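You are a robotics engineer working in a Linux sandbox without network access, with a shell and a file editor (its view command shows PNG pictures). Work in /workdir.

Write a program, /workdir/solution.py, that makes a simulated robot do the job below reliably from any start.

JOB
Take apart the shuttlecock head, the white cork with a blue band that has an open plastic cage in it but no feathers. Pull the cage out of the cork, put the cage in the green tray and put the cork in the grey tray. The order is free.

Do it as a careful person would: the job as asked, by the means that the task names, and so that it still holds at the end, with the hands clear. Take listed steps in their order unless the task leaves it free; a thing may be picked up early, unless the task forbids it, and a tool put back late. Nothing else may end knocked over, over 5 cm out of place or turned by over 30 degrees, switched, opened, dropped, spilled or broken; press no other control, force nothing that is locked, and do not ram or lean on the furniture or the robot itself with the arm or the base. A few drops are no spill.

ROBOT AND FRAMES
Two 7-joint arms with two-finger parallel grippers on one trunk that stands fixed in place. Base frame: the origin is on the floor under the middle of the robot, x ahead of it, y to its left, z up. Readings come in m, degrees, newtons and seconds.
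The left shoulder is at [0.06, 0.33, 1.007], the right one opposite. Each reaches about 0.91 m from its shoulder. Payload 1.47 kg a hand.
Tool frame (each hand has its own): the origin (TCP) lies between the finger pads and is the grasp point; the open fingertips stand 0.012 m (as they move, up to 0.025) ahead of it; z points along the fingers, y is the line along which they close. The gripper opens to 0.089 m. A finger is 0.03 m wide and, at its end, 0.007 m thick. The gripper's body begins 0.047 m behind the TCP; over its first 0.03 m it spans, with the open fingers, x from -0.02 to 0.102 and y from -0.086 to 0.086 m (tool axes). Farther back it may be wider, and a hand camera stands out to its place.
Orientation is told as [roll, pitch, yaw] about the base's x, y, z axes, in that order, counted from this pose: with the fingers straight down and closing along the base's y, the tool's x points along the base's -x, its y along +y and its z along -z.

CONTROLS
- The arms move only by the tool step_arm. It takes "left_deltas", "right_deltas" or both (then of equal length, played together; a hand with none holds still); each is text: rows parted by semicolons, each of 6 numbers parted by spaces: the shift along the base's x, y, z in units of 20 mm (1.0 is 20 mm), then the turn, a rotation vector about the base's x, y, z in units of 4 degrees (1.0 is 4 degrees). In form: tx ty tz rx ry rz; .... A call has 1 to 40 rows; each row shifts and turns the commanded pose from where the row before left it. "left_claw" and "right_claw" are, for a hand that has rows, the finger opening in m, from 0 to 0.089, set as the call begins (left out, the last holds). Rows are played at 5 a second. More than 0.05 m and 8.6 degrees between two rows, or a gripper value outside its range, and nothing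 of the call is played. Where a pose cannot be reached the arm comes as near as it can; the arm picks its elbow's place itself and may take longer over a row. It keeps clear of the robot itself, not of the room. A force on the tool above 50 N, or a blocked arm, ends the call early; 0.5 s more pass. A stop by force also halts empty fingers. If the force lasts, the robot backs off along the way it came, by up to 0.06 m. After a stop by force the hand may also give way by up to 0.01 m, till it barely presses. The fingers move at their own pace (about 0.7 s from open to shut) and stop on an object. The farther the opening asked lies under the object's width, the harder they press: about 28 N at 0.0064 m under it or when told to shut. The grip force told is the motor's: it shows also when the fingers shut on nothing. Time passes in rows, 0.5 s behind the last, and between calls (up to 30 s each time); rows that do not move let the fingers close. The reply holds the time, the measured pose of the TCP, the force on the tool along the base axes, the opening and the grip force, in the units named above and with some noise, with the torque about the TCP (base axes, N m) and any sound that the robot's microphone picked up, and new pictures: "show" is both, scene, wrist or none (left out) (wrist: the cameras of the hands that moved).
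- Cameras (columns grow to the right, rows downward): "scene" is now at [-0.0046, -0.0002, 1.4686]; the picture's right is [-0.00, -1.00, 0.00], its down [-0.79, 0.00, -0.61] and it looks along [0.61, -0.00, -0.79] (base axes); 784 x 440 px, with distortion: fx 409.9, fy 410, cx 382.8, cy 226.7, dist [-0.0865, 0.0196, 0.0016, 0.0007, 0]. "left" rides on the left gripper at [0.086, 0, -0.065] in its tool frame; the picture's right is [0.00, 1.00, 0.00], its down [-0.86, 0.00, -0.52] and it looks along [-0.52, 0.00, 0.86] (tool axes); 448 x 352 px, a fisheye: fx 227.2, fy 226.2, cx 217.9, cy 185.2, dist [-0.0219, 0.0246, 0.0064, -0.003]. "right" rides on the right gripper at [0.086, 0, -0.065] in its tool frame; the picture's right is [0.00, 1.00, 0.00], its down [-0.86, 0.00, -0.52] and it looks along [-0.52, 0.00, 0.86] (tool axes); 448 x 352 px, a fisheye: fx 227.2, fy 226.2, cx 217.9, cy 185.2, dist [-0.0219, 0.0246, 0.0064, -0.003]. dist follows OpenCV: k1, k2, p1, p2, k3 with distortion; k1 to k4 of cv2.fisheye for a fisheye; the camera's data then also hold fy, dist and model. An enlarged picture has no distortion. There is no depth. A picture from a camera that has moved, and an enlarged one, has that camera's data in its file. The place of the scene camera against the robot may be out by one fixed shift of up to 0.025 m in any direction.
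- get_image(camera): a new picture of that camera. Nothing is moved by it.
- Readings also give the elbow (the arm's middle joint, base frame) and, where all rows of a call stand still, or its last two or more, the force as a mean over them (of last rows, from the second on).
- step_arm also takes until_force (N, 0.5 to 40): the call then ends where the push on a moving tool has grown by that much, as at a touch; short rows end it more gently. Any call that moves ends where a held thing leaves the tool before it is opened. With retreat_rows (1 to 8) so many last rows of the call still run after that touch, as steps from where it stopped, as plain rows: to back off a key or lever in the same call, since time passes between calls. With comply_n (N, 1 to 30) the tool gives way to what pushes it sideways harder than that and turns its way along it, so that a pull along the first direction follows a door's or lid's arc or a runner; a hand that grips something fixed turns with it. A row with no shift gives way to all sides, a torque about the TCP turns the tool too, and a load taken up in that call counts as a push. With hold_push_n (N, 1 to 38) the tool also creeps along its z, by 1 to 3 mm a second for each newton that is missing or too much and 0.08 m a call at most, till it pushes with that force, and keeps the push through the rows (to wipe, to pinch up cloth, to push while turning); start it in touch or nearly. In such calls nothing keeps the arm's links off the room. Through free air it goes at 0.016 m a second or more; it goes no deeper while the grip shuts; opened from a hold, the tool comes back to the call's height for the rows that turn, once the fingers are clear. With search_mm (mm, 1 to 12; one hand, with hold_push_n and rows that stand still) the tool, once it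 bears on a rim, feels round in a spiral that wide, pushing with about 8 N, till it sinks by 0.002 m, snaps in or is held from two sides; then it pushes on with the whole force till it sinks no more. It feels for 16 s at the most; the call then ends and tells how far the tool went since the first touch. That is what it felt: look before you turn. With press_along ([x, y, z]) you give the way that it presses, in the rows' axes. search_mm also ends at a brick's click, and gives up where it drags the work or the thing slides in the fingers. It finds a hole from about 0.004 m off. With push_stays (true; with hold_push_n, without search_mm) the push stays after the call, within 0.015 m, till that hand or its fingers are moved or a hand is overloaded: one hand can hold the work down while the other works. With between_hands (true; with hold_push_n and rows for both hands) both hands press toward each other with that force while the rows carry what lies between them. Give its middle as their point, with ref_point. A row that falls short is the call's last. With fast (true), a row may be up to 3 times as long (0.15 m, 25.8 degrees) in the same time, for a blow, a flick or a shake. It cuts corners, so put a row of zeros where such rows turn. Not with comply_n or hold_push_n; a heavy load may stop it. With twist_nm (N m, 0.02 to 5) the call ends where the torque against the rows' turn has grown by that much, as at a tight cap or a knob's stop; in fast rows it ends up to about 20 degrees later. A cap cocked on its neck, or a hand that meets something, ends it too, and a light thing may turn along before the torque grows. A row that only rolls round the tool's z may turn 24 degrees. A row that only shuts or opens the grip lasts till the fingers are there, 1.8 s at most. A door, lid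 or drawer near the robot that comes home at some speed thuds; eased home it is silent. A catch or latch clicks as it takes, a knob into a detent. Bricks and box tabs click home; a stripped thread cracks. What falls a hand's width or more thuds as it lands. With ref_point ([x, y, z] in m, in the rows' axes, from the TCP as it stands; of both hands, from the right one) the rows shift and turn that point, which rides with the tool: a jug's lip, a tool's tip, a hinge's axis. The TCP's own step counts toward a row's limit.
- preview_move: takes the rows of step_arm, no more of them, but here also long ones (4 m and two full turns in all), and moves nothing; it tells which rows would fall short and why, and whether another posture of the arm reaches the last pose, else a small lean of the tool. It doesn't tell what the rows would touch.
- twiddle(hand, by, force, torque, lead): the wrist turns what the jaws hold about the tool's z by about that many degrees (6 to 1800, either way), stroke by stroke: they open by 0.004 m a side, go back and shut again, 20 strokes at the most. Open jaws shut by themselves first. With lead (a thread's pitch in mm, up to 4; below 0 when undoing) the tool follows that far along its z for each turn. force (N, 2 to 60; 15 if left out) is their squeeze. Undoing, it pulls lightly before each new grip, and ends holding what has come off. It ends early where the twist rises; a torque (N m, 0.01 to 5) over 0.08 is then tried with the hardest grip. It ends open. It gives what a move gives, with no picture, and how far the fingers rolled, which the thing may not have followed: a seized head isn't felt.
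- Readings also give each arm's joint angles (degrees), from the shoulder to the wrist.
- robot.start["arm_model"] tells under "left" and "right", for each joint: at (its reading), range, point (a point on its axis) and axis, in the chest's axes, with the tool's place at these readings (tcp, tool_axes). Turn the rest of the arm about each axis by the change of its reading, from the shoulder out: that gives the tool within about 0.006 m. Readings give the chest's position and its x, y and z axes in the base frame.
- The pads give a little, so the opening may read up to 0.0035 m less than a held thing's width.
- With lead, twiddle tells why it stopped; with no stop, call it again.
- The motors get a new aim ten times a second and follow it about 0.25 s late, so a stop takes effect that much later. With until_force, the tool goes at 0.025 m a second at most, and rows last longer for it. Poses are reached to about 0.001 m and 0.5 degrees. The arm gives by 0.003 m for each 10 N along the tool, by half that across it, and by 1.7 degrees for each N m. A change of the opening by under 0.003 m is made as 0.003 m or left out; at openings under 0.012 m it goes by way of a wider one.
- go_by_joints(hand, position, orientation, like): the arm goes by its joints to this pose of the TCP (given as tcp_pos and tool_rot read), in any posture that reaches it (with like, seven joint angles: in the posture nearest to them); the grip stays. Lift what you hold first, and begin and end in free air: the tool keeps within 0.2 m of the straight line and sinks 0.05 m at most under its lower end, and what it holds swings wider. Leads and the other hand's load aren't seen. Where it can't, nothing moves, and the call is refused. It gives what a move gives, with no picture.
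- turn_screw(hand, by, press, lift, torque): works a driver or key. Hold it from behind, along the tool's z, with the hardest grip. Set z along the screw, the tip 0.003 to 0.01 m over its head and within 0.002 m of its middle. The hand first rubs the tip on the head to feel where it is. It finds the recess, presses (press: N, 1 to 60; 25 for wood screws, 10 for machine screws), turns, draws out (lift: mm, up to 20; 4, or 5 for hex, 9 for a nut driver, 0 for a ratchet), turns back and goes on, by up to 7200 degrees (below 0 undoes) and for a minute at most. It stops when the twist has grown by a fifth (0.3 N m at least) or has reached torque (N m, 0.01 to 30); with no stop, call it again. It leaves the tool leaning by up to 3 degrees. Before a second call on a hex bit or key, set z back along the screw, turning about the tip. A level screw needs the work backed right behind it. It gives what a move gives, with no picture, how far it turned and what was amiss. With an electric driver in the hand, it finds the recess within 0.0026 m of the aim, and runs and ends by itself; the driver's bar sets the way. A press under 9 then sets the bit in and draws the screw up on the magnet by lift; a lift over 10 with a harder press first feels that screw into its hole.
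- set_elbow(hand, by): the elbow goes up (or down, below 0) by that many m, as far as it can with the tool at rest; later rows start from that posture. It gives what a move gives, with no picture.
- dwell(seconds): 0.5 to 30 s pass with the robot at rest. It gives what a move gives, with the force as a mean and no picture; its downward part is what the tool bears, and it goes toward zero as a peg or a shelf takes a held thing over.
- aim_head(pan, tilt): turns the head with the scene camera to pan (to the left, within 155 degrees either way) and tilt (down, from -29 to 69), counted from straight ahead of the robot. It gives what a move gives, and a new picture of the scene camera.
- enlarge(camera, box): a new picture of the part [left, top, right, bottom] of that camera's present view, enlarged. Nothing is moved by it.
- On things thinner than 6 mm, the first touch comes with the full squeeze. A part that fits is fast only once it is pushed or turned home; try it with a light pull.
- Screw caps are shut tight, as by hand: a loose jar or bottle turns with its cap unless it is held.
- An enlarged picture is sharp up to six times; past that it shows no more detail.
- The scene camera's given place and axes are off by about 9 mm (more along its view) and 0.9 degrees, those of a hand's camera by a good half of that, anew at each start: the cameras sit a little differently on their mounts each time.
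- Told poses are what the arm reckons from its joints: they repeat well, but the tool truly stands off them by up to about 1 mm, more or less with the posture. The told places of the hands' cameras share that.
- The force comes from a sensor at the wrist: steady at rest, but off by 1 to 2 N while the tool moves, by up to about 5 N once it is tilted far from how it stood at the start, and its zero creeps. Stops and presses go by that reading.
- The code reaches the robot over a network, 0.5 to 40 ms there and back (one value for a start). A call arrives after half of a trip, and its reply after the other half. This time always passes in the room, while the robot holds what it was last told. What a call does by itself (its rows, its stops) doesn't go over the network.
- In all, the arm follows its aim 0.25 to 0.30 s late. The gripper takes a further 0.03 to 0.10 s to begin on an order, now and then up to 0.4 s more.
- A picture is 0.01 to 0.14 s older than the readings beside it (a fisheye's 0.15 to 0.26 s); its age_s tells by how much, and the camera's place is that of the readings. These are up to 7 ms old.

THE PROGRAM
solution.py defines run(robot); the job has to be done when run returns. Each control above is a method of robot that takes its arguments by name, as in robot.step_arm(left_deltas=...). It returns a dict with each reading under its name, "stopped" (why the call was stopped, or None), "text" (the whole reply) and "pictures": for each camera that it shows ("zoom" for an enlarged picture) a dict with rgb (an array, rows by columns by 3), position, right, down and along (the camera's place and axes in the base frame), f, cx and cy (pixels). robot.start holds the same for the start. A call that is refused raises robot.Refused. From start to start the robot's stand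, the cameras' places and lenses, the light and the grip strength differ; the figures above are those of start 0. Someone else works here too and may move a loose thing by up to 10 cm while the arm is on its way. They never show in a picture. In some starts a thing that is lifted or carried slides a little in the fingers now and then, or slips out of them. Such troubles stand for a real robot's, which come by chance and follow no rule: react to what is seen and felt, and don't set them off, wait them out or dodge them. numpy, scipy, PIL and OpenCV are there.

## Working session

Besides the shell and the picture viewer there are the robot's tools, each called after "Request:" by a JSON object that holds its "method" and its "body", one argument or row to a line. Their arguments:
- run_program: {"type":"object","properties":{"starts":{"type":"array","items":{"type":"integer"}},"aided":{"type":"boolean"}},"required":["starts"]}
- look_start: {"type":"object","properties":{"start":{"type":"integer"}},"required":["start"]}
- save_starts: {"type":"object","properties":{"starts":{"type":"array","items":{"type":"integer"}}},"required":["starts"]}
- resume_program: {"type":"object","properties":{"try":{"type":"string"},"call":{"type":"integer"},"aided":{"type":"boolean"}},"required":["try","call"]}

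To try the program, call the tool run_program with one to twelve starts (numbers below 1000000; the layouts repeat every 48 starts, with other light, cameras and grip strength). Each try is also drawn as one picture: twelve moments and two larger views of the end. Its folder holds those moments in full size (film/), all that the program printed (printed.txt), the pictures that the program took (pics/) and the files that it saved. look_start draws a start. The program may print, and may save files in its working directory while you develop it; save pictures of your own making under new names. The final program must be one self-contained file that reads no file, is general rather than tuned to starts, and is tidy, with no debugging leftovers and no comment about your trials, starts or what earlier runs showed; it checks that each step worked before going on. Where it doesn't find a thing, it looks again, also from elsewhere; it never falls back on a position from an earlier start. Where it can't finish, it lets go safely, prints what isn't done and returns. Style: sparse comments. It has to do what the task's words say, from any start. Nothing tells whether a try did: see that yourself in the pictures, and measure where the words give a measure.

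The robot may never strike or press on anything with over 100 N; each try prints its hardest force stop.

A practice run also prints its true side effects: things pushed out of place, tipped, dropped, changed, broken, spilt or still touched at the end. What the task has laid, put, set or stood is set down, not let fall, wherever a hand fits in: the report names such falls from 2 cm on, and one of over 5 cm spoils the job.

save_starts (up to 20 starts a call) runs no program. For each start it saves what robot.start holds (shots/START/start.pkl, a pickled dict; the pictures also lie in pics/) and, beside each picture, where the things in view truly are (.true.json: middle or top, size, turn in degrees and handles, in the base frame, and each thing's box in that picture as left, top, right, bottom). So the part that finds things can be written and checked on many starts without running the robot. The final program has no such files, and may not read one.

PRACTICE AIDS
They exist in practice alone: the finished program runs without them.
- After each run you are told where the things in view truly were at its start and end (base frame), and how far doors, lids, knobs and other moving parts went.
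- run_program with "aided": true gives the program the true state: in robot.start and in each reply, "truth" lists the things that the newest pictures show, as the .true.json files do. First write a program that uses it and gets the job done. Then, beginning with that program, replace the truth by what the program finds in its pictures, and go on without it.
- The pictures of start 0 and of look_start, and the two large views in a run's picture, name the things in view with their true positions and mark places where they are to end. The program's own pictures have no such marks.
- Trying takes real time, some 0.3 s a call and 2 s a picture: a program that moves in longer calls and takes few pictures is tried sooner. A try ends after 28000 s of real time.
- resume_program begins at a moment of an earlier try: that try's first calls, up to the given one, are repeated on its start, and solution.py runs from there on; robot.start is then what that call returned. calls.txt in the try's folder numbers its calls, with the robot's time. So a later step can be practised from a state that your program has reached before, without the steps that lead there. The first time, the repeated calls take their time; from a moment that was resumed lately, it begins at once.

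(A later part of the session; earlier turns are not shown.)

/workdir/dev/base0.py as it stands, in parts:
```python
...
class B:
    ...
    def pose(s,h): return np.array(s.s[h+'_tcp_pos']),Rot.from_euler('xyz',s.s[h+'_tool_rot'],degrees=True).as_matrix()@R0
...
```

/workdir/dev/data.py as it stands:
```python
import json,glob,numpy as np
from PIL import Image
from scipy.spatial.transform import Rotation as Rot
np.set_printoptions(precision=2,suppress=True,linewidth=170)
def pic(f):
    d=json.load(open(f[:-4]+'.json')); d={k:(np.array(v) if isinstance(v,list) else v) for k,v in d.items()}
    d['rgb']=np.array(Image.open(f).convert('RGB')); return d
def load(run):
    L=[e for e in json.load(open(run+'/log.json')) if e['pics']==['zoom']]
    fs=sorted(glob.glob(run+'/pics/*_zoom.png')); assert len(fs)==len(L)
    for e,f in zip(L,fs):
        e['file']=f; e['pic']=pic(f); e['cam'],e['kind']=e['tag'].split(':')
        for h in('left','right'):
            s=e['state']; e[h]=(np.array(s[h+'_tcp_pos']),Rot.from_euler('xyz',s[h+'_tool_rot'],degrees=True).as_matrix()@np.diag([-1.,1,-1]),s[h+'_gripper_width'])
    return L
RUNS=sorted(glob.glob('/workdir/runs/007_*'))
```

View /workdir/pics/m.png

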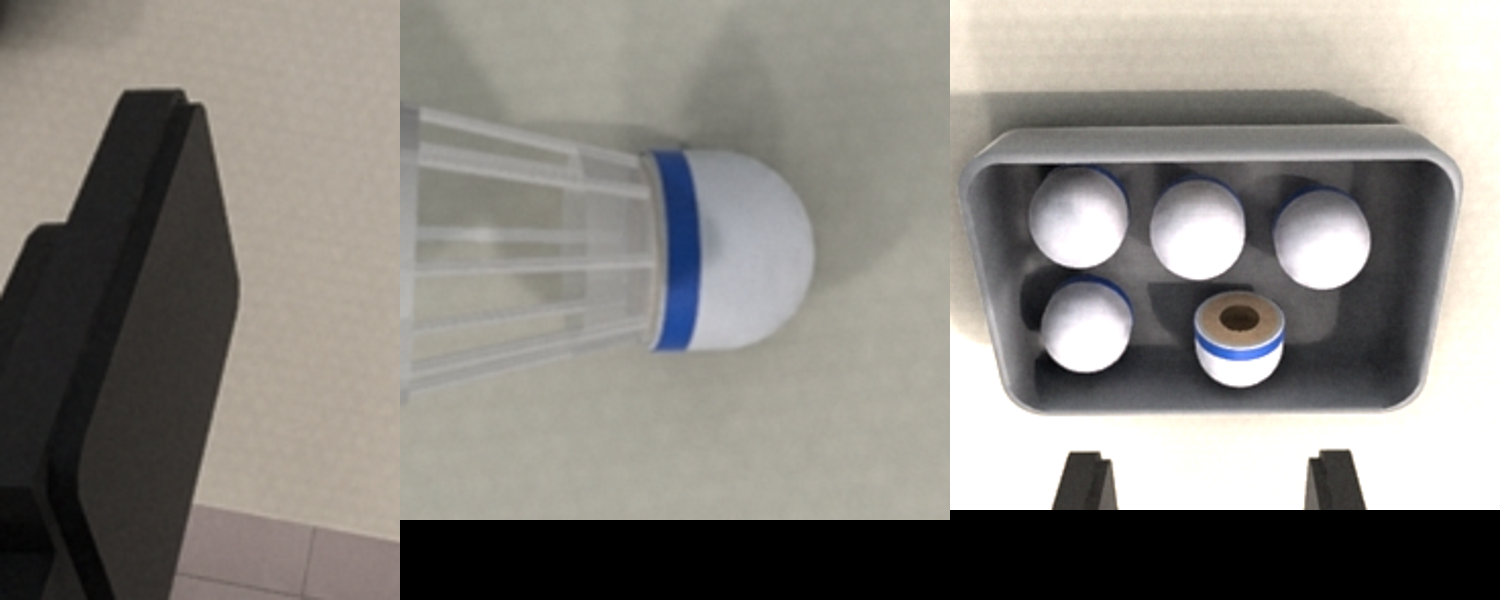

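```bash
cd /workdir/dev; cat > p1.py <<'E'
"""Pull the cage out of a shuttlecock's cork and put each part into its tray."""
import itertools
from typing import NamedTuple

import cv2
import numpy as np
from scipy import ndimage
from scipy.optimize import least_squares
from scipy.spatial.transform import Rotation

UP = np.array([0.0, 0.0, 1.0])
FINGERS_DOWN = np.diag([-1.0, 1.0, -1.0])
FINGER_HALF_WIDTH, FINGER_THICKNESS = 0.015, 0.007

# Places on the head's axis count from the centre of the cork's dome toward the cage.
CORK_RADIUS, CORK_FACE = 0.013, 0.010
BAND_RADIUS, BAND_AT, BAND_HALF_WIDTH = 0.0132, 0.007, 0.002
PLUG_RADIUS, PLUG_END = 0.005, 0.005
HUB_RADIUS = 0.0115
RING_RADIUS, RING_START, RING_END = 0.0195, 0.042, 0.045
LYING_SLOPE = {"head": 9.0, "cage": 13.0}


def unit(v):
    return v / np.maximum(np.linalg.norm(v, axis=-1, keepdims=True), 1e-9)


def direction(azimuth, slope=0.0):
    az, up = np.broadcast_arrays(np.radians(azimuth), np.radians(slope))
    return np.stack([np.cos(az) * np.cos(up), np.sin(az) * np.cos(up), np.sin(up)], -1)


def azimuth_of(v):
    return float(np.degrees(np.arctan2(v[1], v[0])))


def wrap(angle):
    return (angle + 180.0) % 360.0 - 180.0


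def flat_distance(a, b):
    return np.linalg.norm(np.asarray(a)[..., :2] - np.asarray(b)[..., :2], axis=-1)


def tool_axes(azimuth, tilt):
    """Fingers leaning from straight down toward the azimuth, closing level, camera on top."""
    x, z = direction(azimuth, tilt), direction(azimuth, tilt - 90.0)
    return np.stack([x, np.cross(z, x), z], -1)


def tip_ahead(opening):
    """How far the fingertips, which swing on links, stand ahead of the TCP."""
    return np.sqrt(0.055 ** 2 - (opening / 2 - 0.009) ** 2) - 0.030


def maximise(score, guess, span, rounds=6, first=600):
    """Narrowing random search; score rates many rows of parameters at once."""
    rng = np.random.default_rng(0)
    best, span = np.array(guess, float), np.array(span, float)
    for count in [first] + [300] * (rounds - 1):
        trials = best + span * rng.uniform(-1, 1, (count, len(best)))
        trials[0] = best
        values = score(trials)
        best = trials[values.argmax()]
        span = span * min(0.6, 4.0 / count ** (1 / len(best)))
    return best, float(values.max())


def sample(image, pixels, outside=0.0):
    return ndimage.map_coordinates(image, [pixels[..., 1], pixels[..., 0]], order=1, cval=outside)


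class View:
    """An enlarged picture as a pinhole camera in the base frame."""

    def __init__(self, picture, place, axes):
        self.rgb = np.float32(picture["rgb"])
        self.grey = self.rgb.mean(2)
        self.place, self.axes = place, axes
        self.f, self.centre = picture["f"], np.array([picture["cx"], picture["cy"]])
        self.visible = np.ones(self.grey.shape, np.float32)

    def project(self, points):
        local = (points - self.place) @ self.axes
        return self.f * local[..., :2] / np.maximum(local[..., 2:], 1e-3) + self.centre

    def rays(self, pixels):
        flat = (np.asarray(pixels) - self.centre) / self.f
        return unit(flat @ self.axes[:, :2].T + self.axes[:, 2])

    def on_level(self, pixels, height):
        rays = self.rays(pixels)
        return self.place + rays * (height - self.place[2]) / np.minimum(rays[..., 2:], -0.01)

    def pixels_per_metre(self, point):
        return self.f / max((point - self.place) @ self.axes[:, 2], 0.02)

    def hide(self, points):
        hull = cv2.convexHull(np.int32(np.clip(self.project(points), -5000, 5000)))
        cv2.fillConvexPoly(self.visible, hull, 0.0)

    def blueness(self):
        red, _, blue = cv2.split(cv2.GaussianBlur(self.rgb, (0, 0), 0.7))
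        return (blue - red) / (blue + red + 12.0)


def camera_axes(picture):
    return np.stack([picture["right"], picture["down"], picture["along"]], -1)


FP = [0.0142, 0.0008, 0.0145, 0.0005]
def finger_shift(view, tcp, axes, opening):
    """Where the dark fingers seem to be against where they are (tool axes), and the contrast."""
    half, tip = opening / 2, tip_ahead(opening)
    outer = half + FINGER_THICKNESS
    edges = [  # the outline of one finger: from, to, outward
        ([-FP[0], half, tip - 0.025], [-FP[0], half, tip - 0.005], [-0.4, -0.9, 0]),
        ([-0.010, half, tip - FP[1]], [0.010, half, tip - FP[1]], [0, -0.9, 0.4]),
        ([FP[2], half + 0.003, tip - FP[3]], [FP[2], outer - 0.001, tip - FP[3]], [0.8, 0, 0.6]),
        ([0.015, outer, tip - 0.012], [0.015, outer, tip - 0.004], [0.4, 0.9, 0]),
    ]
    points = np.concatenate([np.linspace(a, b, 8) for a, b, _ in edges])
    outward = np.repeat([edge[2] for edge in edges], 8, axis=0)
    points, outward = (np.concatenate([v, v * [1, -1, 1]]) for v in (points, outward))
    light = cv2.GaussianBlur(np.minimum(view.grey / np.percentile(view.grey, 60), 1.2), (0, 0), 1.0)

    def contrast(shifts, gap):
        at = points + shifts[:, None]
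        outside, inside = (sample(light, view.project(tcp + (at + side * outward) @ axes.T), 0.5)
                           for side in (gap, -gap))
        return (outside - inside).mean(1)

    shift, _ = maximise(lambda s: contrast(s, 0.002), np.zeros(3), [0.018] * 3, 2, 8000)
    shift, _ = maximise(lambda s: contrast(s, 0.0008), shift, [0.005] * 3, 3, 2000)
    return maximise(lambda s: contrast(s, 0.0004), shift, [0.0015] * 3)


def fit_band(view, pose_of, guess, spread):
    """Match the blue band to the picture; pose_of turns parameters into its middle and axis.

    Gives the parameters and the overlap of the seen and the drawn band.
    """
    middle, _ = pose_of(guess)
    scale = view.pixels_per_metre(middle)
    steps = np.linspace(-0.024, 0.024, 97) * scale
    pixels = view.project(middle) + np.stack(np.meshgrid(steps, steps), -1).reshape(-1, 2)
    pixels = pixels[sample(view.visible, pixels) > 0.5]
    blue = sample(view.blueness(), pixels)
    if np.count_nonzero(blue > 0.25) < 20:
        return guess, 0.0
    low, high = np.median(blue), np.percentile(blue[blue > 0.25], 70)
    seen = np.clip((blue - low) / max(high - low, 0.1) * 1.8 - 0.25, 0, 1)
    rays = view.rays(pixels)

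    def drawn(parameters, blur):
        centre, axis = pose_of(parameters)
        eye = view.place - centre
        eye_along, ray_along = eye @ axis, rays @ axis
        eye_across, ray_across = eye - eye_along * axis, rays - np.outer(ray_along, axis)
        slant = np.linalg.norm(ray_across, axis=1) + 1e-6
        nearest = -(ray_across @ eye_across) / slant ** 2
        miss = np.linalg.norm(eye_across + nearest[:, None] * ray_across, axis=1)
        hit = nearest - np.sqrt(np.maximum(BAND_RADIUS ** 2 - miss ** 2, 0)) / slant
        inside = np.minimum(BAND_RADIUS - miss,
                            (BAND_HALF_WIDTH - abs(eye_along + hit * ray_along)) * slant)
        return 0.5 + 0.5 * np.tanh(inside / blur)

    guess, spread = np.asarray(guess, float), np.asarray(spread, float)
    change = np.zeros(len(guess))
    for blur in (0.0012, max(0.0002, 0.7 / scale)):
        change = least_squares(
            lambda c: np.concatenate([drawn(guess + c * spread, blur) - seen, c]),
            change, diff_step=None, max_nfev=25, xtol=1e-4, ftol=1e-4).x
    band = drawn(guess + change * spread, blur)
    return guess + change * spread, np.minimum(band, seen).sum() / np.maximum(band, seen).sum()
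E
cat > ev1.py <<'E'
from data import *
from p1 import *
import p1,time
def calib(L):
    C={}
    for e in L:
        if e['kind']=='fingers':
            p,R,w=e[e['cam']]; v=View(e['pic'],e['pic']['position'],camera_axes(e['pic']))
            s,c=finger_shift(v,p,R,w); C[e['cam']]=(R.T@(v.place-p)-s,s,c)
    return C
def view(e,C):
    if e['cam']=='scene': return View(e['pic'],e['pic']['position'],camera_axes(e['pic']))
    p,R,w=e[e['cam']]; return View(e['pic'],p+R@C[e['cam']][0],camera_axes(e['pic']))
def true_head(e):
    t=[t for t in e['truth'] if t['name']=='head cork'][0]
    a=direction(t['yaw'],90-t['tilt']); return np.array(t['centre'])+0.0015*a,a,t['yaw'],90-t['tilt']
if __name__=='__main__':
  out={}
  for r in RUNS:
    L=load(r); C=calib(L); print(r[-8:],*[(h,c[1]*1000,round(c[2],2)) for h,c in C.items()])
    for e in L:
        if e['kind'] in('hover','meet','corkheld','held'):
            S,a,az,sl=true_head(e); v=view(e,C); B=S+BAND_AT*a
            x,o=fit_band(v,lambda x:(x[:3],direction(x[3],x[4])),np.r_[B+[.002,-.002,.006],az+8,sl-6],[.01,.01,.01,20,20])
            R=e[e['cam']][1]
            out.setdefault(e['tag'],[]).append(np.r_[(x[:3]-B)*1000,x[3]-az,x[4]-sl,o])
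  for k,v in out.items(): print(k,len(v),np.mean(v,0),np.std(v,0))
E
time python3 ev1.py
```

```text
_start15 ('right', array([ 0.16, -2.58, -5.68]), 0.57) ('left', array([-5.25, -2.44,  2.81]), 0.51)
_start17 ('right', array([ 3.96,  4.09, -1.51]), 0.58) ('left', array([ 1.96, -1.21, -3.06]), 0.6)
7_start2 ('right', array([3.55, 3.56, 0.26]), 0.62) ('left', array([-0.13, -1.23, -0.39]), 0.58)
_start33 ('right', array([ 2.08,  1.84, -2.78]), 0.62) ('left', array([-1.22, -2.51,  2.91]), 0.5)
7_start4 ('right', array([ 2.49, -1.93, -4.23]), 0.52) ('left', array([-0.63,  7.65, -1.5 ]), 0.52)
7_start9 ('right', array([-4.94, -4.34,  9.38]), 0.48) ('left', array([  3.92,  -1.17, -11.27]), 0.61)
left:hover 6 [ 0.03  0.16 -3.6  -0.55 -1.4   0.93] [0.41 0.66 1.03 0.18 0.33 0.01]
left:held 12 [ 0.38 -0.16 -2.85 -1.52 -1.07  0.9 ] [0.68 0.54 1.   4.6  0.45 0.01]
right:hover 6 [-0.03  0.34 -1.58 -1.86 -0.68  0.95] [0.56 0.51 1.63 1.88 0.34 0.01]
right:meet 6 [ 0.41  1.92 -6.15  0.2  -1.59  0.89] [0.83 0.69 1.41 1.85 0.27 0.03]
left:meet 6 [ 1.64 -0.78  4.77  2.13 21.91  0.  ] [0.3  0.32 0.15 2.52 1.34 0.  ]
right:corkheld 6 [  4.65  -1.34   2.68   3.52 -38.8    0.28] [ 4.56  1.29  4.27  5.75 46.18  0.4 ]
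real	0m5.644s
user	0m5.516s
sys	0m0.255s
```

```bash
cd /workdir/dev; cat > ev2.py <<'E'
from ev1 import *
D=[]
for r in RUNS:
    L=load(r); C=calib(L)
    D+=[(e,view(e,C)) for e in L if e['kind'] in('hover','held') or e['tag']=='right:meet']
for rad,hw in[(.013,.002),(.013,.0018),(.0128,.0018),(.013,.0019),(.013,.0022)]:
    p1.BAND_RADIUS=rad;p1.BAND_HALF_WIDTH=hw; out={}
    for e,v in D:
        S,a,az,sl=true_head(e); B=S+BAND_AT*a
        x,o=fit_band(v,lambda x:(x[:3],direction(x[3],x[4])),np.r_[B+[.002,-.002,.006],az+8,sl-6],[.01,.01,.01,20,20])
        out.setdefault(e['tag'],[]).append(np.r_[(x[:3]-B)*1000,x[3]-az,x[4]-sl,o])
    print(rad,hw)
    for k,v in out.items(): print('  ',k,len(v),np.mean(v,0),np.std(v,0))
print(np.array(out['left:held'])[:,3],np.array(out['right:hover'])[:,3])
ims=[]
for r in RUNS:
    L=load(r); C=calib(L); col=[]
    for t in('right:meet','right:corkheld'):
        e=[e for e in L if e['tag']==t][0]; v=view(e,C); S,a,az,sl=true_head(e); u=v.project(S+BAND_AT*a); k=int(v.pixels_per_metre(S)*.05)
        col+=[cv2.resize(cv2.getRectSubPix(i,(k,k*5//8),tuple(u)),(240,150)) for i in(v.rgb,np.dstack([np.clip(v.blueness()*255+60,0,255)]*3))]
    ims.append(np.vstack(col))
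Image.fromarray(np.uint8(np.hstack(ims))).save('../pics/m.png')
E
python3 ev2.py
```

```text
0.013 0.002
   left:hover 6 [ 0.34  0.24 -1.41 -0.54 -1.39  0.94] [0.43 0.66 0.99 0.17 0.32 0.01]
   left:held 12 [ 0.67 -0.06 -1.3  -1.56 -0.95  0.91] [0.68 0.55 1.05 4.62 0.51 0.01]
   right:hover 6 [-0.05  0.33  0.16 -1.89 -0.69  0.95] [0.54 0.51 1.79 1.85 0.24 0.01]
   right:meet 6 [ 0.36  1.52 -4.78  0.11 -1.53  0.9 ] [0.78 0.56 1.03 1.85 0.37 0.03]
0.013 0.0018
   left:hover 6 [ 0.96  0.49  2.29 -0.39 -1.24  0.86] [0.46 0.65 1.01 0.22 0.2  0.01]
   left:held 12 [ 1.04  0.07  0.68 -1.44 -1.17  0.84] [0.74 0.54 1.58 4.7  0.8  0.01]
   right:hover 6 [-0.02  0.37  3.22 -1.84 -0.78  0.88] [0.56 0.53 1.58 1.89 0.31 0.02]
   right:meet 6 [ 0.36  0.76 -2.15  0.22 -1.66  0.82] [0.64 0.47 1.49 2.05 0.57 0.03]
0.0128 0.0018
   left:hover 6 [ 1.14  0.57  4.03 -0.45 -1.24  0.87] [0.47 0.62 1.2  0.19 0.18 0.01]
   left:held 12 [ 1.37  0.16  2.23 -1.39 -1.1   0.85] [0.65 0.56 1.25 4.66 0.82 0.01]
   right:hover 6 [-0.04  0.38  5.51 -1.84 -0.74  0.89] [0.56 0.54 1.58 1.9  0.3  0.02]
   right:meet 6 [ 0.4   0.36 -1.    0.32 -1.88  0.83] [0.59 0.63 1.71 2.03 0.62 0.03]
0.013 0.0019
   left:hover 6 [ 0.57  0.34  0.13 -0.51 -1.39  0.9 ] [0.32 0.63 1.08 0.13 0.34 0.01]
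   left:held 12 [ 0.91  0.02 -0.12 -1.45 -1.08  0.87] [0.7  0.56 1.19 4.62 0.63 0.01]
   right:hover 6 [-0.02  0.34  1.81 -1.84 -0.79  0.92] [0.53 0.53 1.36 1.91 0.34 0.02]
   right:meet 6 [ 0.44  1.18 -3.71  0.31 -1.83  0.86] [0.63 0.63 1.58 2.   0.44 0.03]
0.013 0.0022
   left:hover 6 [-0.19  0.11 -4.7  -0.65 -0.86  0.95] [0.3  0.61 1.39 0.16 0.25 0.01]
   left:held 12 [ 0.02 -0.4  -4.78 -1.54 -1.1   0.94] [0.64 0.57 1.38 4.66 0.46 0.01]
   right:hover 6 [-0.02  0.27 -3.27 -1.88 -0.65  0.93] [0.58 0.5  1.78 1.91 0.29 0.02]
   right:meet 6 [ 0.41  2.28 -7.53  0.07 -1.47  0.93] [0.8  0.54 1.17 1.99 0.6  0.02]
[-7.57 -7.64 -0.95 -4.65  1.32  3.07 -6.38 -7.58  3.46  4.75  2.08  1.67] [-3.88 -4.18 -0.17 -3.17 -0.41  0.52]
```

View /workdir/pics/m.png

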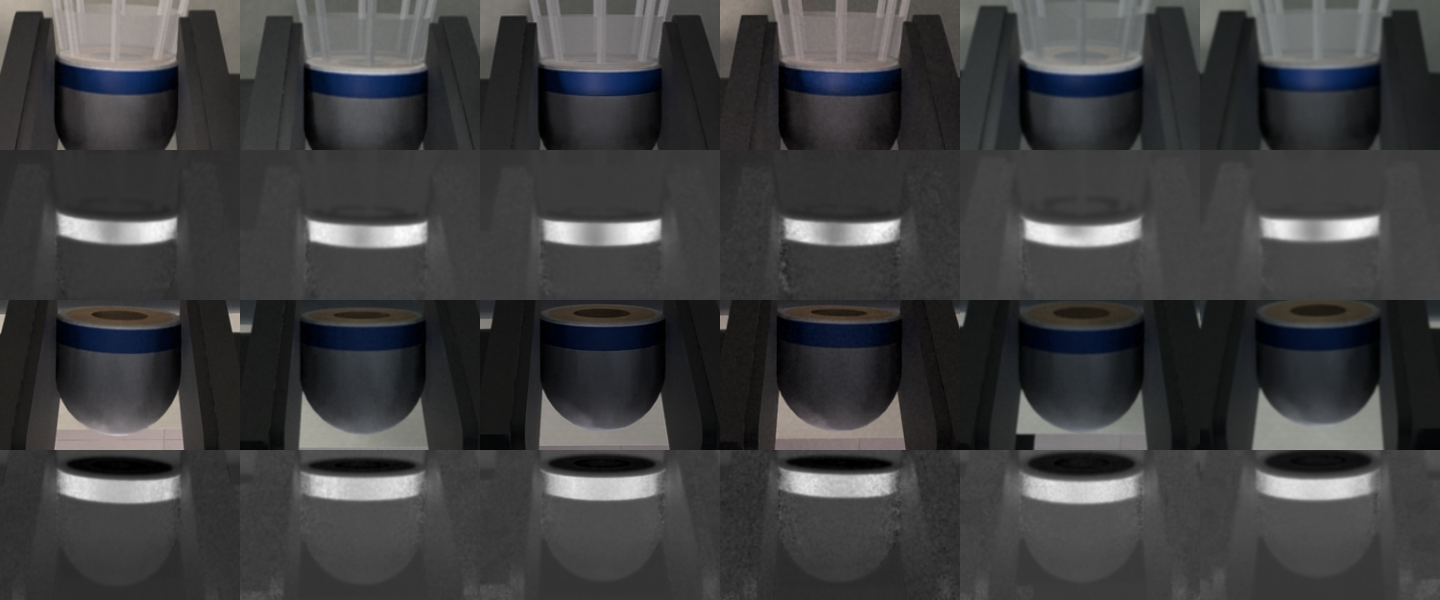

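```bash
cd /workdir/dev; sed -i 's/^BAND_RADIUS, BAND_AT, BAND_HALF_WIDTH = .*/BAND_AT, BAND_HALF_WIDTH = 0.0072, 0.002/; s/BAND_RADIUS/CORK_RADIUS/g' p1.py
cat > p2.py <<'E'


class Edges:
    """Maps, one for each direction, of how clearly an edge runs through each pixel."""

    DIRECTIONS = 12

    def __init__(self, view, near):
        self.view = view
        self.zoom = min(1.0, 2000.0 / view.pixels_per_metre(near))
        logs = np.log(cv2.resize(view.rgb, None, fx=self.zoom, fy=self.zoom,
                                 interpolation=cv2.INTER_AREA) + 10.0)
        channels = (logs.mean(2), logs[..., 2] - logs[..., 1])
        row, column = np.mgrid[-8:9, -8:9]
        strength = []
        for angle in np.arange(self.DIRECTIONS) * np.pi / self.DIRECTIONS:
            along = column * np.cos(angle) + row * np.sin(angle)
            across = row * np.cos(angle) - column * np.sin(angle)
            kernel = across * np.exp(-along ** 2 / 24.0 - across ** 2 / 1.6)
            strength.append([abs(cv2.filter2D(c, -1, 2 * kernel / abs(kernel).sum()))
                             for c in channels])
        strength = np.array(strength)
        grain = np.median(strength[..., ::3, ::3], axis=(0, 2, 3))[:, None, None]
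        strength = (strength / (0.012 + 4 * grain)).max(1)
        strength = np.maximum(strength - np.roll(strength, self.DIRECTIONS // 2, 0), 0) ** 2
        sharp = strength / (1 + strength)
        self.maps = np.maximum(sharp, 0.85 * ndimage.maximum_filter(sharp, (1, 3, 3)))
        self.maps = np.maximum(self.maps, 0.6 * ndimage.maximum_filter(sharp, (1, 7, 7)))

    def along(self, curves):
        """The mean clearness along curves (..., curve, point, xyz); unseen stretches count little."""
        pixels = self.view.project(curves)
        step = np.diff(pixels, axis=-2)
        pixels = pixels[..., :-1, :] + step / 2
        turn = np.arctan2(step[..., 1], step[..., 0]) * self.DIRECTIONS / np.pi
        limit = np.array(self.maps.shape[:0:-1]) - 1
        cell = np.int32(np.clip((pixels + 0.5) * self.zoom, 0, limit))
        values = self.maps[np.int32(np.round(turn)) % self.DIRECTIONS, cell[..., 1], cell[..., 0]]
        return np.where(sample(self.view.visible, pixels) > 0.5, values, 0.2).mean((-1, -2))

    def _frames(self, origins, axes):
        origins, axes = origins[:, None, None], axes[:, None, None]
        sight = unit(origins - self.view.place)
        return origins, axes, sight, unit(np.cross(axes, sight))

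    def cage(self, origins, axes):
        """How well a cage's ring and ribs show at each pose, with no feathers behind the ring."""
        origins, axes, _, side = self._frames(origins, axes)
        angle = np.linspace(0, 2 * np.pi, 21)[:, None]
        circle = np.cos(angle) * side + np.sin(angle) * np.cross(axes, side)

        def ring(at, radius):
            return self.along(origins + at * axes + radius * circle)

        def ribs(start, end, shares):
            at = np.linspace(start, end, 7)[:, None]
            radius = HUB_RADIUS + (at - CORK_FACE) * 0.21
            return self.along(origins + at * axes + np.array(shares)[:, None, None] * radius * side)

        rim = (ring(RING_START, RING_RADIUS - 0.0004) + ring(RING_END, RING_RADIUS - 0.0004)) / 2
        beyond = ribs(RING_END + 0.016, RING_END + 0.028, [-1, -0.5, 0, 0.5, 1])
        around = ribs(CORK_FACE + 0.008, RING_START, [-1.5, 1.5])
        return np.sqrt(rim * ribs(CORK_FACE + 0.002, RING_START, [-1, 1])) - (beyond + around) / 2

    def dome(self, origins, axes):
        """How well the outline of a cork's dome shows at each pose."""
        origins, axes, sight, side = self._frames(origins, axes)
        angle = np.linspace(0, np.pi, 13)[:, None]
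        arc = np.cos(angle) * side + np.sin(angle) * np.cross(side, sight)
        return self.along(origins + CORK_RADIUS * arc)


def blue_spots(view, table):
    """The places of blue patches no larger than a cork's band."""
    blue = view.blueness()
    mask = np.uint8((blue > np.median(blue) + 0.28) & (view.visible > 0.5))
    _, _, stats, centres = cv2.connectedComponentsWithStats(mask)
    spots = []
    for (_, _, width, height, area), centre in zip(stats[1:], centres[1:]):
        spot = view.on_level(centre, table + 0.02)
        scale = view.pixels_per_metre(spot)
        if 15e-6 < area / scale ** 2 < 300e-6 and 0.012 < np.hypot(width, height) / scale < 0.055:
            spots.append(spot)
    return spots


class Tray(NamedTuple):
    name: str
    half: np.ndarray
    height: float


GREEN_TRAY = Tray("green", np.array([0.055, 0.075]), 0.035)
GREY_TRAY = Tray("grey", np.array([0.040, 0.0625]), 0.030)
TRAY_WALL, TRAY_FLOOR = 0.003, 0.004
INSET=[0.0]

def fit_tray(view, tray, near, span):
    """The middle of the tray's foot, its turn, and how clearly its outline shows (up to 1)."""
    logs = np.log(cv2.GaussianBlur(view.rgb, (0, 0), 0.8) + 10.0)
    logs -= np.median(logs, axis=(0, 1))
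    if tray is GREEN_TRAY:
        likeness = 1.5 * (logs[..., 1] - logs[..., ::2].max(2))
    else:
        likeness = logs.min(2) - 2 * logs.max(2)
    shares = np.linspace(-0.75, 0.75, 8)
    outward = np.array([[1, 0], [0, 1], [-1, 0], [0, -1]])[:, None]
    border = (outward + shares[:, None] * outward[..., ::-1]) * tray.half
    sight = near - view.place

    def middle(trials):
        return near + trials[..., :3] * [1, 1, 0] + trials[..., 2:3] * sight / sight[2]

    def contrast(trials, gap):
        axes = direction(trials[:, 3, None, None] + [0, 90])
        foot, normal = middle(trials)[:, None, None] + border @ axes, outward @ axes
        facing = ((view.place - foot) * normal).sum(-1, keepdims=True) > 0
        outline = foot + np.where(facing, 0.002, tray.height) * UP - facing*INSET[0]*normal
        at = view.project(outline)
        run = unit(at[:, :, -1:] - at[:, :, :1])
        out = run[..., ::-1] * [-1, 1] * max(1.0, gap * view.pixels_per_metre(near))
        seen = sample(view.visible, at - out) * sample(view.visible, at + out)
        step = np.tanh(2.5 * (sample(likeness, at - out) - sample(likeness, at + out)))
        sides = ((step * seen).sum(-1) + 0.1) / (seen.sum(-1) + 0.5)
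        return 0.7 * sides.mean(-1) + 0.3 * sides.min(-1)

    count = int(np.clip(span[0] * span[1] * 1e6, 4000, 40000))
    best, _ = maximise(lambda t: contrast(t, 0.012), np.zeros(4), [*span, 90], 1, count)
    best, _ = maximise(lambda t: contrast(t, 0.005), best, [0.015, 0.015, span[2], 15], 3, 2000)
    best, _ = maximise(lambda t: contrast(t, 0.002), best, [0.005, 0.005, span[2], 5], 3, 1000)
    best, _ = maximise(lambda t: contrast(t, 0.0), best, [0.002, 0.002, span[2] / 3, 2], 4)
    return middle(best), (best[3] + 90) % 180 - 90, float(contrast(best[None], 0.003)[0])
E
cat p1.py p2.py > v.py; sed -i 's/from p1 import/from v import/; s/import p1,time/import v as p1,time/' ev1.py
cat > ev3.py <<'E'
from ev1 import *
out={}
for r in RUNS:
    L=load(r); C=calib(L)
    T={t['name']:t for e in L[::-1] for t in e['truth']}
    S0=np.array(T['head cork']['centre'])
    for i,e in enumerate(L):
        v=view(e,C)
        if e['kind'] in('hover','head') or i in(2,3):
            E=None
            for sp in blue_spots(v,0.75):
                E=E or Edges(v,sp)
                def sc(t,d=0.5):
                    a=direction(t[:,2],9); o=np.c_[t[:,:2],np.full(len(t),.7641)]-BAND_AT*a
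                    return E.cage(o,a)+d*E.dome(o,a)
                b,s=maximise(sc,[sp[0],sp[1],0],[.01,.01,180],6,5000)
                c=sc(b[None],0)[0]
                if e['kind']=='tile' and flat_distance(sp,S0)>0.05: out.setdefault('other%d'%(sp[0]-S0[0]>.2),[]).append([c,2*(s-c)]); continue
                S=true_head(e)[0] if e['kind']!='tile' else S0
                out.setdefault(e['tag'],[]).append(np.r_[(b[:2]-S[:2]-BAND_AT*direction(84)[:2])*1000,wrap(b[2]-84),c,2*(s-c)])
        if e['kind'] in('tray','trayafter') or i in(2,3):
          for tr,n in((GREEN_TRAY,'frames tray'),(GREY_TRAY,'corks tray')):
            g=np.array(T[n]['centre']); g[2]=.75; t0=time.time()
            mine=(tr is GREEN_TRAY)==(e['cam']=='left' or i==2)
            if e['cam']=='scene': c,y,s=fit_tray(v,tr,np.array([.68,.2 if i==2 else -.2,.75]),[.2,.25,.05])
            elif mine: c,y,s=fit_tray(v,tr,g+[.02,-.01,0],[.05,.05,0])
            else: continue
            out.setdefault(e['tag']+n+str(mine),[]).append(np.r_[(c-g)*1000,y,s,time.time()-t0])
for k,v in out.items(): print(k,len(v),np.mean(v,0),np.min(v,0),np.max(v,0))
E
time python3 ev3.py
```

```text
other1 9 [0.25 0.83] [0.14 0.58] [0.43 0.94]
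scene:tile 12 [16.99  4.72  1.84  0.56  0.92] [-13.56  -3.01   0.92   0.51   0.84] [33.4  14.44  3.43  0.61  0.97]
scene:tileframes trayTrue 6 [22.34 -5.75 -9.94  0.12  0.24  0.46] [  6.62 -12.24 -21.27  -0.05   0.21   0.42] [30.8   2.07  1.15  0.59  0.26  0.55]
scene:tilecorks trayFalse 6 [-115.41  435.06  -20.81  -40.79    0.21    0.4 ] [-203.75  281.23 -126.72  -89.25    0.17    0.37] [ 71.11 653.19 113.6   22.9    0.27   0.43]
other0 30 [0.49 0.49] [0.2  0.03] [0.66 0.84]
scene:tileframes trayFalse 6 [ -36.38 -241.49   48.87   -6.93    0.12    0.44] [-272.7  -665.32   -4.    -88.05    0.08    0.39] [194.85 -32.76 121.09  83.57   0.18   0.46]
scene:tilecorks trayTrue 6 [  9.59 -27.01 -29.29 -15.52   0.27   0.41] [ -95.37  -55.69 -105.88  -89.61    0.24    0.38] [56.77 40.31 -2.11 89.9   0.3   0.43]
scene:head 16 [ 10.91 -36.64  -9.15   0.59   0.89] [ -27.95 -158.05  -96.47    0.34    0.71] [32.22 11.51 99.4   0.68  0.97]
left:hover 6 [ 0.8  -0.39 -0.94  0.59  0.94] [ 0.07 -1.07 -1.87  0.52  0.92] [ 1.3   0.61 -0.11  0.63  0.96]
right:hover 6 [-0.01 -0.36 -1.92  0.76  0.94] [-1.06 -0.98 -3.44  0.74  0.92] [ 0.85  0.28 -0.68  0.79  0.95]
left:trayframes trayTrue 6 [ 0.73  9.19  0.   -0.6   0.2   0.09] [ -1.9  -15.52   0.    -3.14   0.16   0.08] [ 3.3  14.96  0.    0.59  0.25  0.09]
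left:trayafterframes trayTrue 6 [  1.96 -18.3    0.     0.05   0.22   0.09] [ -0.41 -20.37   0.    -0.73   0.19   0.08] [  3.87 -16.2    0.     0.49   0.25   0.1 ]
right:traycorks trayTrue 6 [ 48.31 -14.47   0.    60.32   0.26   0.09] [ 34.82 -33.01   0.   -24.39   0.2    0.08] [60.53 34.11  0.   88.63  0.32  0.1 ]
right:trayaftercorks trayTrue 6 [ 58.77 -13.11   0.    36.03   0.26   0.09] [ 30.81 -32.83   0.   -89.6    0.17   0.09] [67.59 24.12  0.   89.83  0.32  0.1 ]
real	0m32.495s
user	0m31.010s
sys	0m1.389s
```

```bash
cd /workdir/dev; python3 - <<'E'
s=open('p2.py').read()
s=s.replace("outward[..., ::-1]) * tray.half","outward[..., ::-1] * [-1, 1]) * tray.half")
s=s.replace("""        return np.sqrt(rim * ribs(CORK_FACE + 0.002, RING_START, [-1, 1])) - (beyond + around) / 2""",
"""        left, inner, right = (ribs(CORK_FACE + 0.002, RING_START, shares)
                              for shares in ([-1], np.linspace(-0.75, 0.75, 7), [1]))
        return (rim ** 2 * left * inner * right) ** 0.2 - (beyond + around) / 2""")
s=s.replace("self.zoom = min(1.0, 2000.0 / view.pixels_per_metre(near))","self.zoom = min(2.0, 2000.0 / view.pixels_per_metre(near))").replace("interpolation=cv2.INTER_AREA)","interpolation=cv2.INTER_AREA if self.zoom < 1 else cv2.INTER_LINEAR)")
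open('p2.py','w').write(s)
E
cat p1.py p2.py > v.py; sed -i "s/if e\['kind'\]=='tile' and flat_distance(sp,S0)>0.05/if flat_distance(sp,S0 if e['kind']=='tile' else true_head(e)[0])>0.06/" ev3.py; python3 ev3.py
cat > ev4.py <<'E'
from ev1 import *
ims=[]
for r in RUNS:
    L=load(r); C=calib(L); col=[]
    for t in('scene:head','left:hover'):
        e=[e for e in L if e['tag']==t][0]; v=view(e,C); S,a,az,sl=true_head(e); u=v.project(S+.015*a); k=int(v.pixels_per_metre(S)*.11); E=Edges(v,S)
        col+=[cv2.resize(cv2.getRectSubPix(i,(int(k*z),int(k*z*5//8)),tuple(u*z)),(240,150)) for i,z in((v.rgb,1),(np.float32(np.dstack([E.maps.max(0)*255]*3)),E.zoom))]
    ims.append(np.vstack(col))
Image.fromarray(np.uint8(np.hstack(ims))).save('../pics/m.png')
E
python3 ev4.py
```

```text
other1 9 [0.23 0.76] [0.09 0.48] [0.35 0.89]
scene:tile 12 [16.27  4.26  1.05  0.46  0.89] [-13.7   -3.29  -1.27   0.41   0.82] [32.35 13.1   3.75  0.54  0.94]
scene:tileframes trayTrue 6 [15.64  7.33 -2.59  0.37  0.56  0.37] [ -1.02   0.65 -15.53  -0.11   0.49   0.34] [25.67 14.29  6.58  1.15  0.6   0.42]
scene:tilecorks trayFalse 6 [ 21.86 381.87 -71.8  -37.91   0.25   0.37] [-199.    317.82 -123.61  -89.01    0.15    0.35] [110.07 515.17 -16.37  89.57   0.33   0.39]
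other0 34 [0.37 0.46] [0.11 0.02] [0.54 0.84]
scene:tileframes trayFalse 6 [  61.2  -461.9    33.21   18.3     0.12    0.38] [-125.49 -684.84   -8.8    -6.25    0.09    0.35] [235.56 -67.81  76.29  86.01   0.17   0.46]
scene:tilecorks trayTrue 6 [19.32 -1.2  -9.93  0.18  0.53  0.4 ] [-17.19 -20.28 -57.68  -1.3    0.48   0.35] [57.96 12.6  17.4   1.19  0.58  0.5 ]
scene:head 12 [14.33  2.24  1.01  0.59  0.93] [-14.5   -5.6   -1.66   0.53   0.89] [32.16 11.61  3.03  0.64  0.97]
left:hover 6 [ 0.71 -0.46 -0.72  0.58  0.94] [ 0.07 -1.1  -1.68  0.51  0.93] [1.25 0.66 0.22 0.62 0.96]
right:hover 6 [ 0.06 -0.38 -2.08  0.73  0.93] [-1.06 -1.01 -3.23  0.7   0.92] [ 0.85  0.28 -0.97  0.75  0.95]
left:trayframes trayTrue 6 [ 0.57 -0.33  0.    0.88  0.41  0.08] [ 0.02 -1.18  0.   -1.84  0.35  0.08] [1.81 1.24 0.   2.9  0.5  0.08]
left:trayafterframes trayTrue 6 [ 0.61 -0.44  0.    0.63  0.51  0.08] [-0.22 -1.34  0.   -0.37  0.43  0.07] [1.6  1.23 0.   3.14 0.55 0.09]
right:traycorks trayTrue 6 [-16.82 -13.53   0.    84.01   0.53   0.09] [-19.71 -16.52   0.    75.82   0.47   0.08] [-13.25 -10.53   0.    89.32   0.58   0.1 ]
right:trayaftercorks trayTrue 6 [2.91 6.53 0.   1.2  0.5  0.09] [ 1.79  1.68  0.   -0.01  0.22  0.08] [ 4.77 10.71  0.    4.67  0.59  0.09]
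```

View /workdir/pics/m.png

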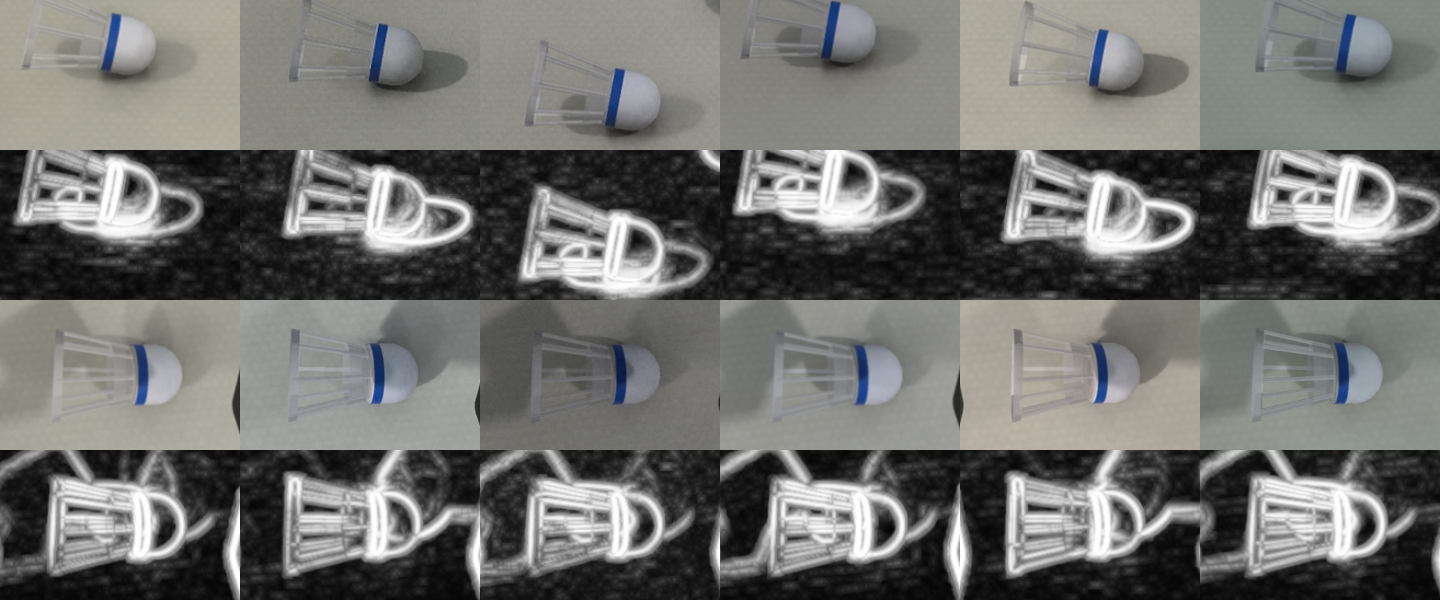

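```bash
cd /workdir/dev; python3 - <<'E'
s=open('p2.py').read()
a=s.index("        strength = np.maximum(strength - np.roll"); b=s.index("        self.maps = np.maximum(sharp")
s=s[:a]+"""        strength = np.maximum(strength - np.roll(strength, self.DIRECTIONS // 2, 0), 0) ** 2
        sharp = strength / (1 + (strength + cv2.dilate(strength.max(0), np.ones((3, 3)))) / 2)
"""+s[b:]
s=s.replace("def __init__(self, view, near):","def __init__(self, view, near, detail=0.0005):").replace("min(2.0, 2000.0 / view.pixels_per_metre(near))","min(2.0, 1 / detail / view.pixels_per_metre(near))")
s=s[:s.index("INSET=")]+'''TRAY_CORNER = 0.010


def spot_tray(view, tray, near, span):
    """The likeliest place of the tray by its colour, and how much it stands out (up to 1)."""
    logs = np.log(cv2.GaussianBlur(view.rgb, (0, 0), 1.0) + 10.0)
    logs -= np.median(logs, axis=(0, 1))
    if tray is GREEN_TRAY:
        likeness = 3.0 * (logs[..., 1] - logs[..., ::2].max(2))
    else:
        likeness = -1.5 * logs.max(2) - 4.0 * np.maximum(np.ptp(logs, axis=2) - 0.25, 0)
    likeness = np.clip(likeness, 0, 1) * view.visible
    outward = np.array([[1, 0], [0, 1], [-1, 0], [0, -1]])[:, None]
    border = (outward + np.linspace(-0.7, 0.7, 6)[:, None] * outward[..., ::-1]) * tray.half

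    def contrast(trials):
        axes = direction(trials[:, 3, None, None] + [0, 90])
        inside, outside = (
            sample(likeness, view.project(trials[:, None, None, :3] + ring @ axes), 0.3).mean(-1)
            for ring in (border - 0.008 * outward, border + 0.025 * outward))
        return ((inside - outside).mean(1) + (inside - outside).min(1)) / 2

    guess = np.append(near + tray.height / 2 * UP, 0)
    best, value = maximise(contrast, guess, [span, span, 0, 90], 4, 30000)
    return best[:3] - tray.height / 2 * UP, value


def fit_tray(view, tray, near, span, depth=0.0):
    """The middle of the tray's foot, its turn, and how clearly its rim shows (up to 1)."""
    corner = direction(np.arange(4)[:, None] * 90 + np.linspace(0, 90, 4))[..., :2]
    centres = np.sign(corner[:, 1:2]) * (tray.half - TRAY_CORNER)
    rims = []
    for radius in (TRAY_CORNER, TRAY_CORNER - TRAY_WALL):
        bends = centres + radius * corner
        sides = np.linspace(bends[:, -1], np.roll(bends[:, 0], -1, 0), 9, axis=1)[:, 1:-1]
        rims.append(np.concatenate([bends, sides], 1).reshape(-1, 2))
    rims = np.array(rims)
    sight = near - view.place

    def middle(trials):
        return near + trials[..., :3] * [1, 1, 0] + trials[..., 2:3] * sight / sight[2]

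    def rim(trials):
        top = middle(trials)[:, None, None] + tray.height * UP
        return top + rims @ direction(trials[:, 3, None, None] + [0, 90])

    rough, fine = Edges(view, near, 0.002), Edges(view, near, 0.0007)
    best, _ = maximise(lambda t: rough.along(rim(t)), np.zeros(4), [span, span, 0, 90], 3, 12000)
    best, value = maximise(lambda t: fine.along(rim(t)), best, [0.008, 0.008, depth, 6], 7, 5000)
    return middle(best), (best[3] + 90) % 180 - 90, value
'''
open('p2.py','w').write(s)
s=open('ev3.py').read()
s=s.replace("if e['cam']=='scene': c,y,s=fit_tray(v,tr,np.array([.68,.2 if i==2 else -.2,.75]),[.2,.25,.05])","""s0=0
            if e['cam']=='scene':
                c0,s0=spot_tray(v,tr,np.array([.68,.2 if i==2 else -.2,.75]),.25); c,y,s=fit_tray(v,tr,c0,.02,.05)""").replace("[.05,.05,0])",".05)")
open('ev3.py','w').write(s)
E
cat p1.py p2.py > v.py; python3 ev3.py
```

```text
other1 9 [0.12 0.63] [0.08 0.47] [0.22 0.77]
scene:tile 12 [16.38  4.15  1.46  0.41  0.8 ] [-13.31  -3.14  -1.47   0.37   0.72] [32.54 13.21  3.38  0.48  0.88]
scene:tileframes trayTrue 6 [ 1.75  2.83 11.23  0.18  0.81  1.17] [-16.26  -4.03  -4.79  -0.2    0.75   1.06] [14.7  10.66 22.11  0.79  0.84  1.35]
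scene:tilecorks trayFalse 6 [-18.92 369.43 -37.32 -44.22   0.47   1.09] [-187.94  150.17  -80.89  -89.44    0.28    0.86] [ 46.48 478.94  48.47  89.61   0.62   1.23]
other0 34 [0.23 0.31] [0.04 0.02] [0.34 0.66]
scene:tileframes trayFalse 6 [ -88.62 -294.29  -20.43  -57.36    0.31    1.02] [-249.3  -539.84  -60.09  -89.73    0.24    0.87] [ 51.63 -37.86  40.8   89.97   0.4    1.13]
scene:tilecorks trayTrue 6 [ 9.57 -5.98  1.39 -0.83  0.76  1.21] [-16.66 -45.23 -11.88  -5.61   0.45   1.01] [27.06  7.93 12.49  0.65  0.83  1.34]
scene:head 12 [14.63  2.18  1.46  0.53  0.85] [-13.98  -5.62  -1.66   0.47   0.7 ] [32.28 11.51  3.37  0.57  0.89]
left:hover 6 [ 0.68 -0.25 -0.43  0.53  0.9 ] [ 0.26 -0.9  -1.09  0.48  0.87] [1.11 0.91 0.54 0.57 0.93]
right:hover 6 [-0.1  -0.36 -0.14  0.62  0.88] [-1.16 -0.97 -2.21  0.6   0.85] [0.97 0.23 1.64 0.64 0.9 ]
left:trayframes trayTrue 6 [-0.39 -0.22  0.   -0.06  0.67  0.48] [-0.62 -1.92  0.   -0.37  0.63  0.43] [-0.14  1.53  0.    0.23  0.7   0.51]
left:trayafterframes trayTrue 6 [-0.15 -0.08  0.   -0.01  0.74  0.43] [-1.18 -2.17  0.   -0.41  0.69  0.37] [0.82 1.43 0.   0.26 0.78 0.51]
right:traycorks trayTrue 6 [-0.43  0.6   0.   -0.12  0.71  0.4 ] [-0.69 -0.65  0.   -1.18  0.7   0.35] [-0.17  2.09  0.    0.27  0.72  0.48]
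right:trayaftercorks trayTrue 6 [-0.7   0.24  0.    0.06  0.75  0.4 ] [-0.85 -0.43  0.   -0.16  0.73  0.33] [-0.54  0.95  0.    0.17  0.77  0.5 ]
```

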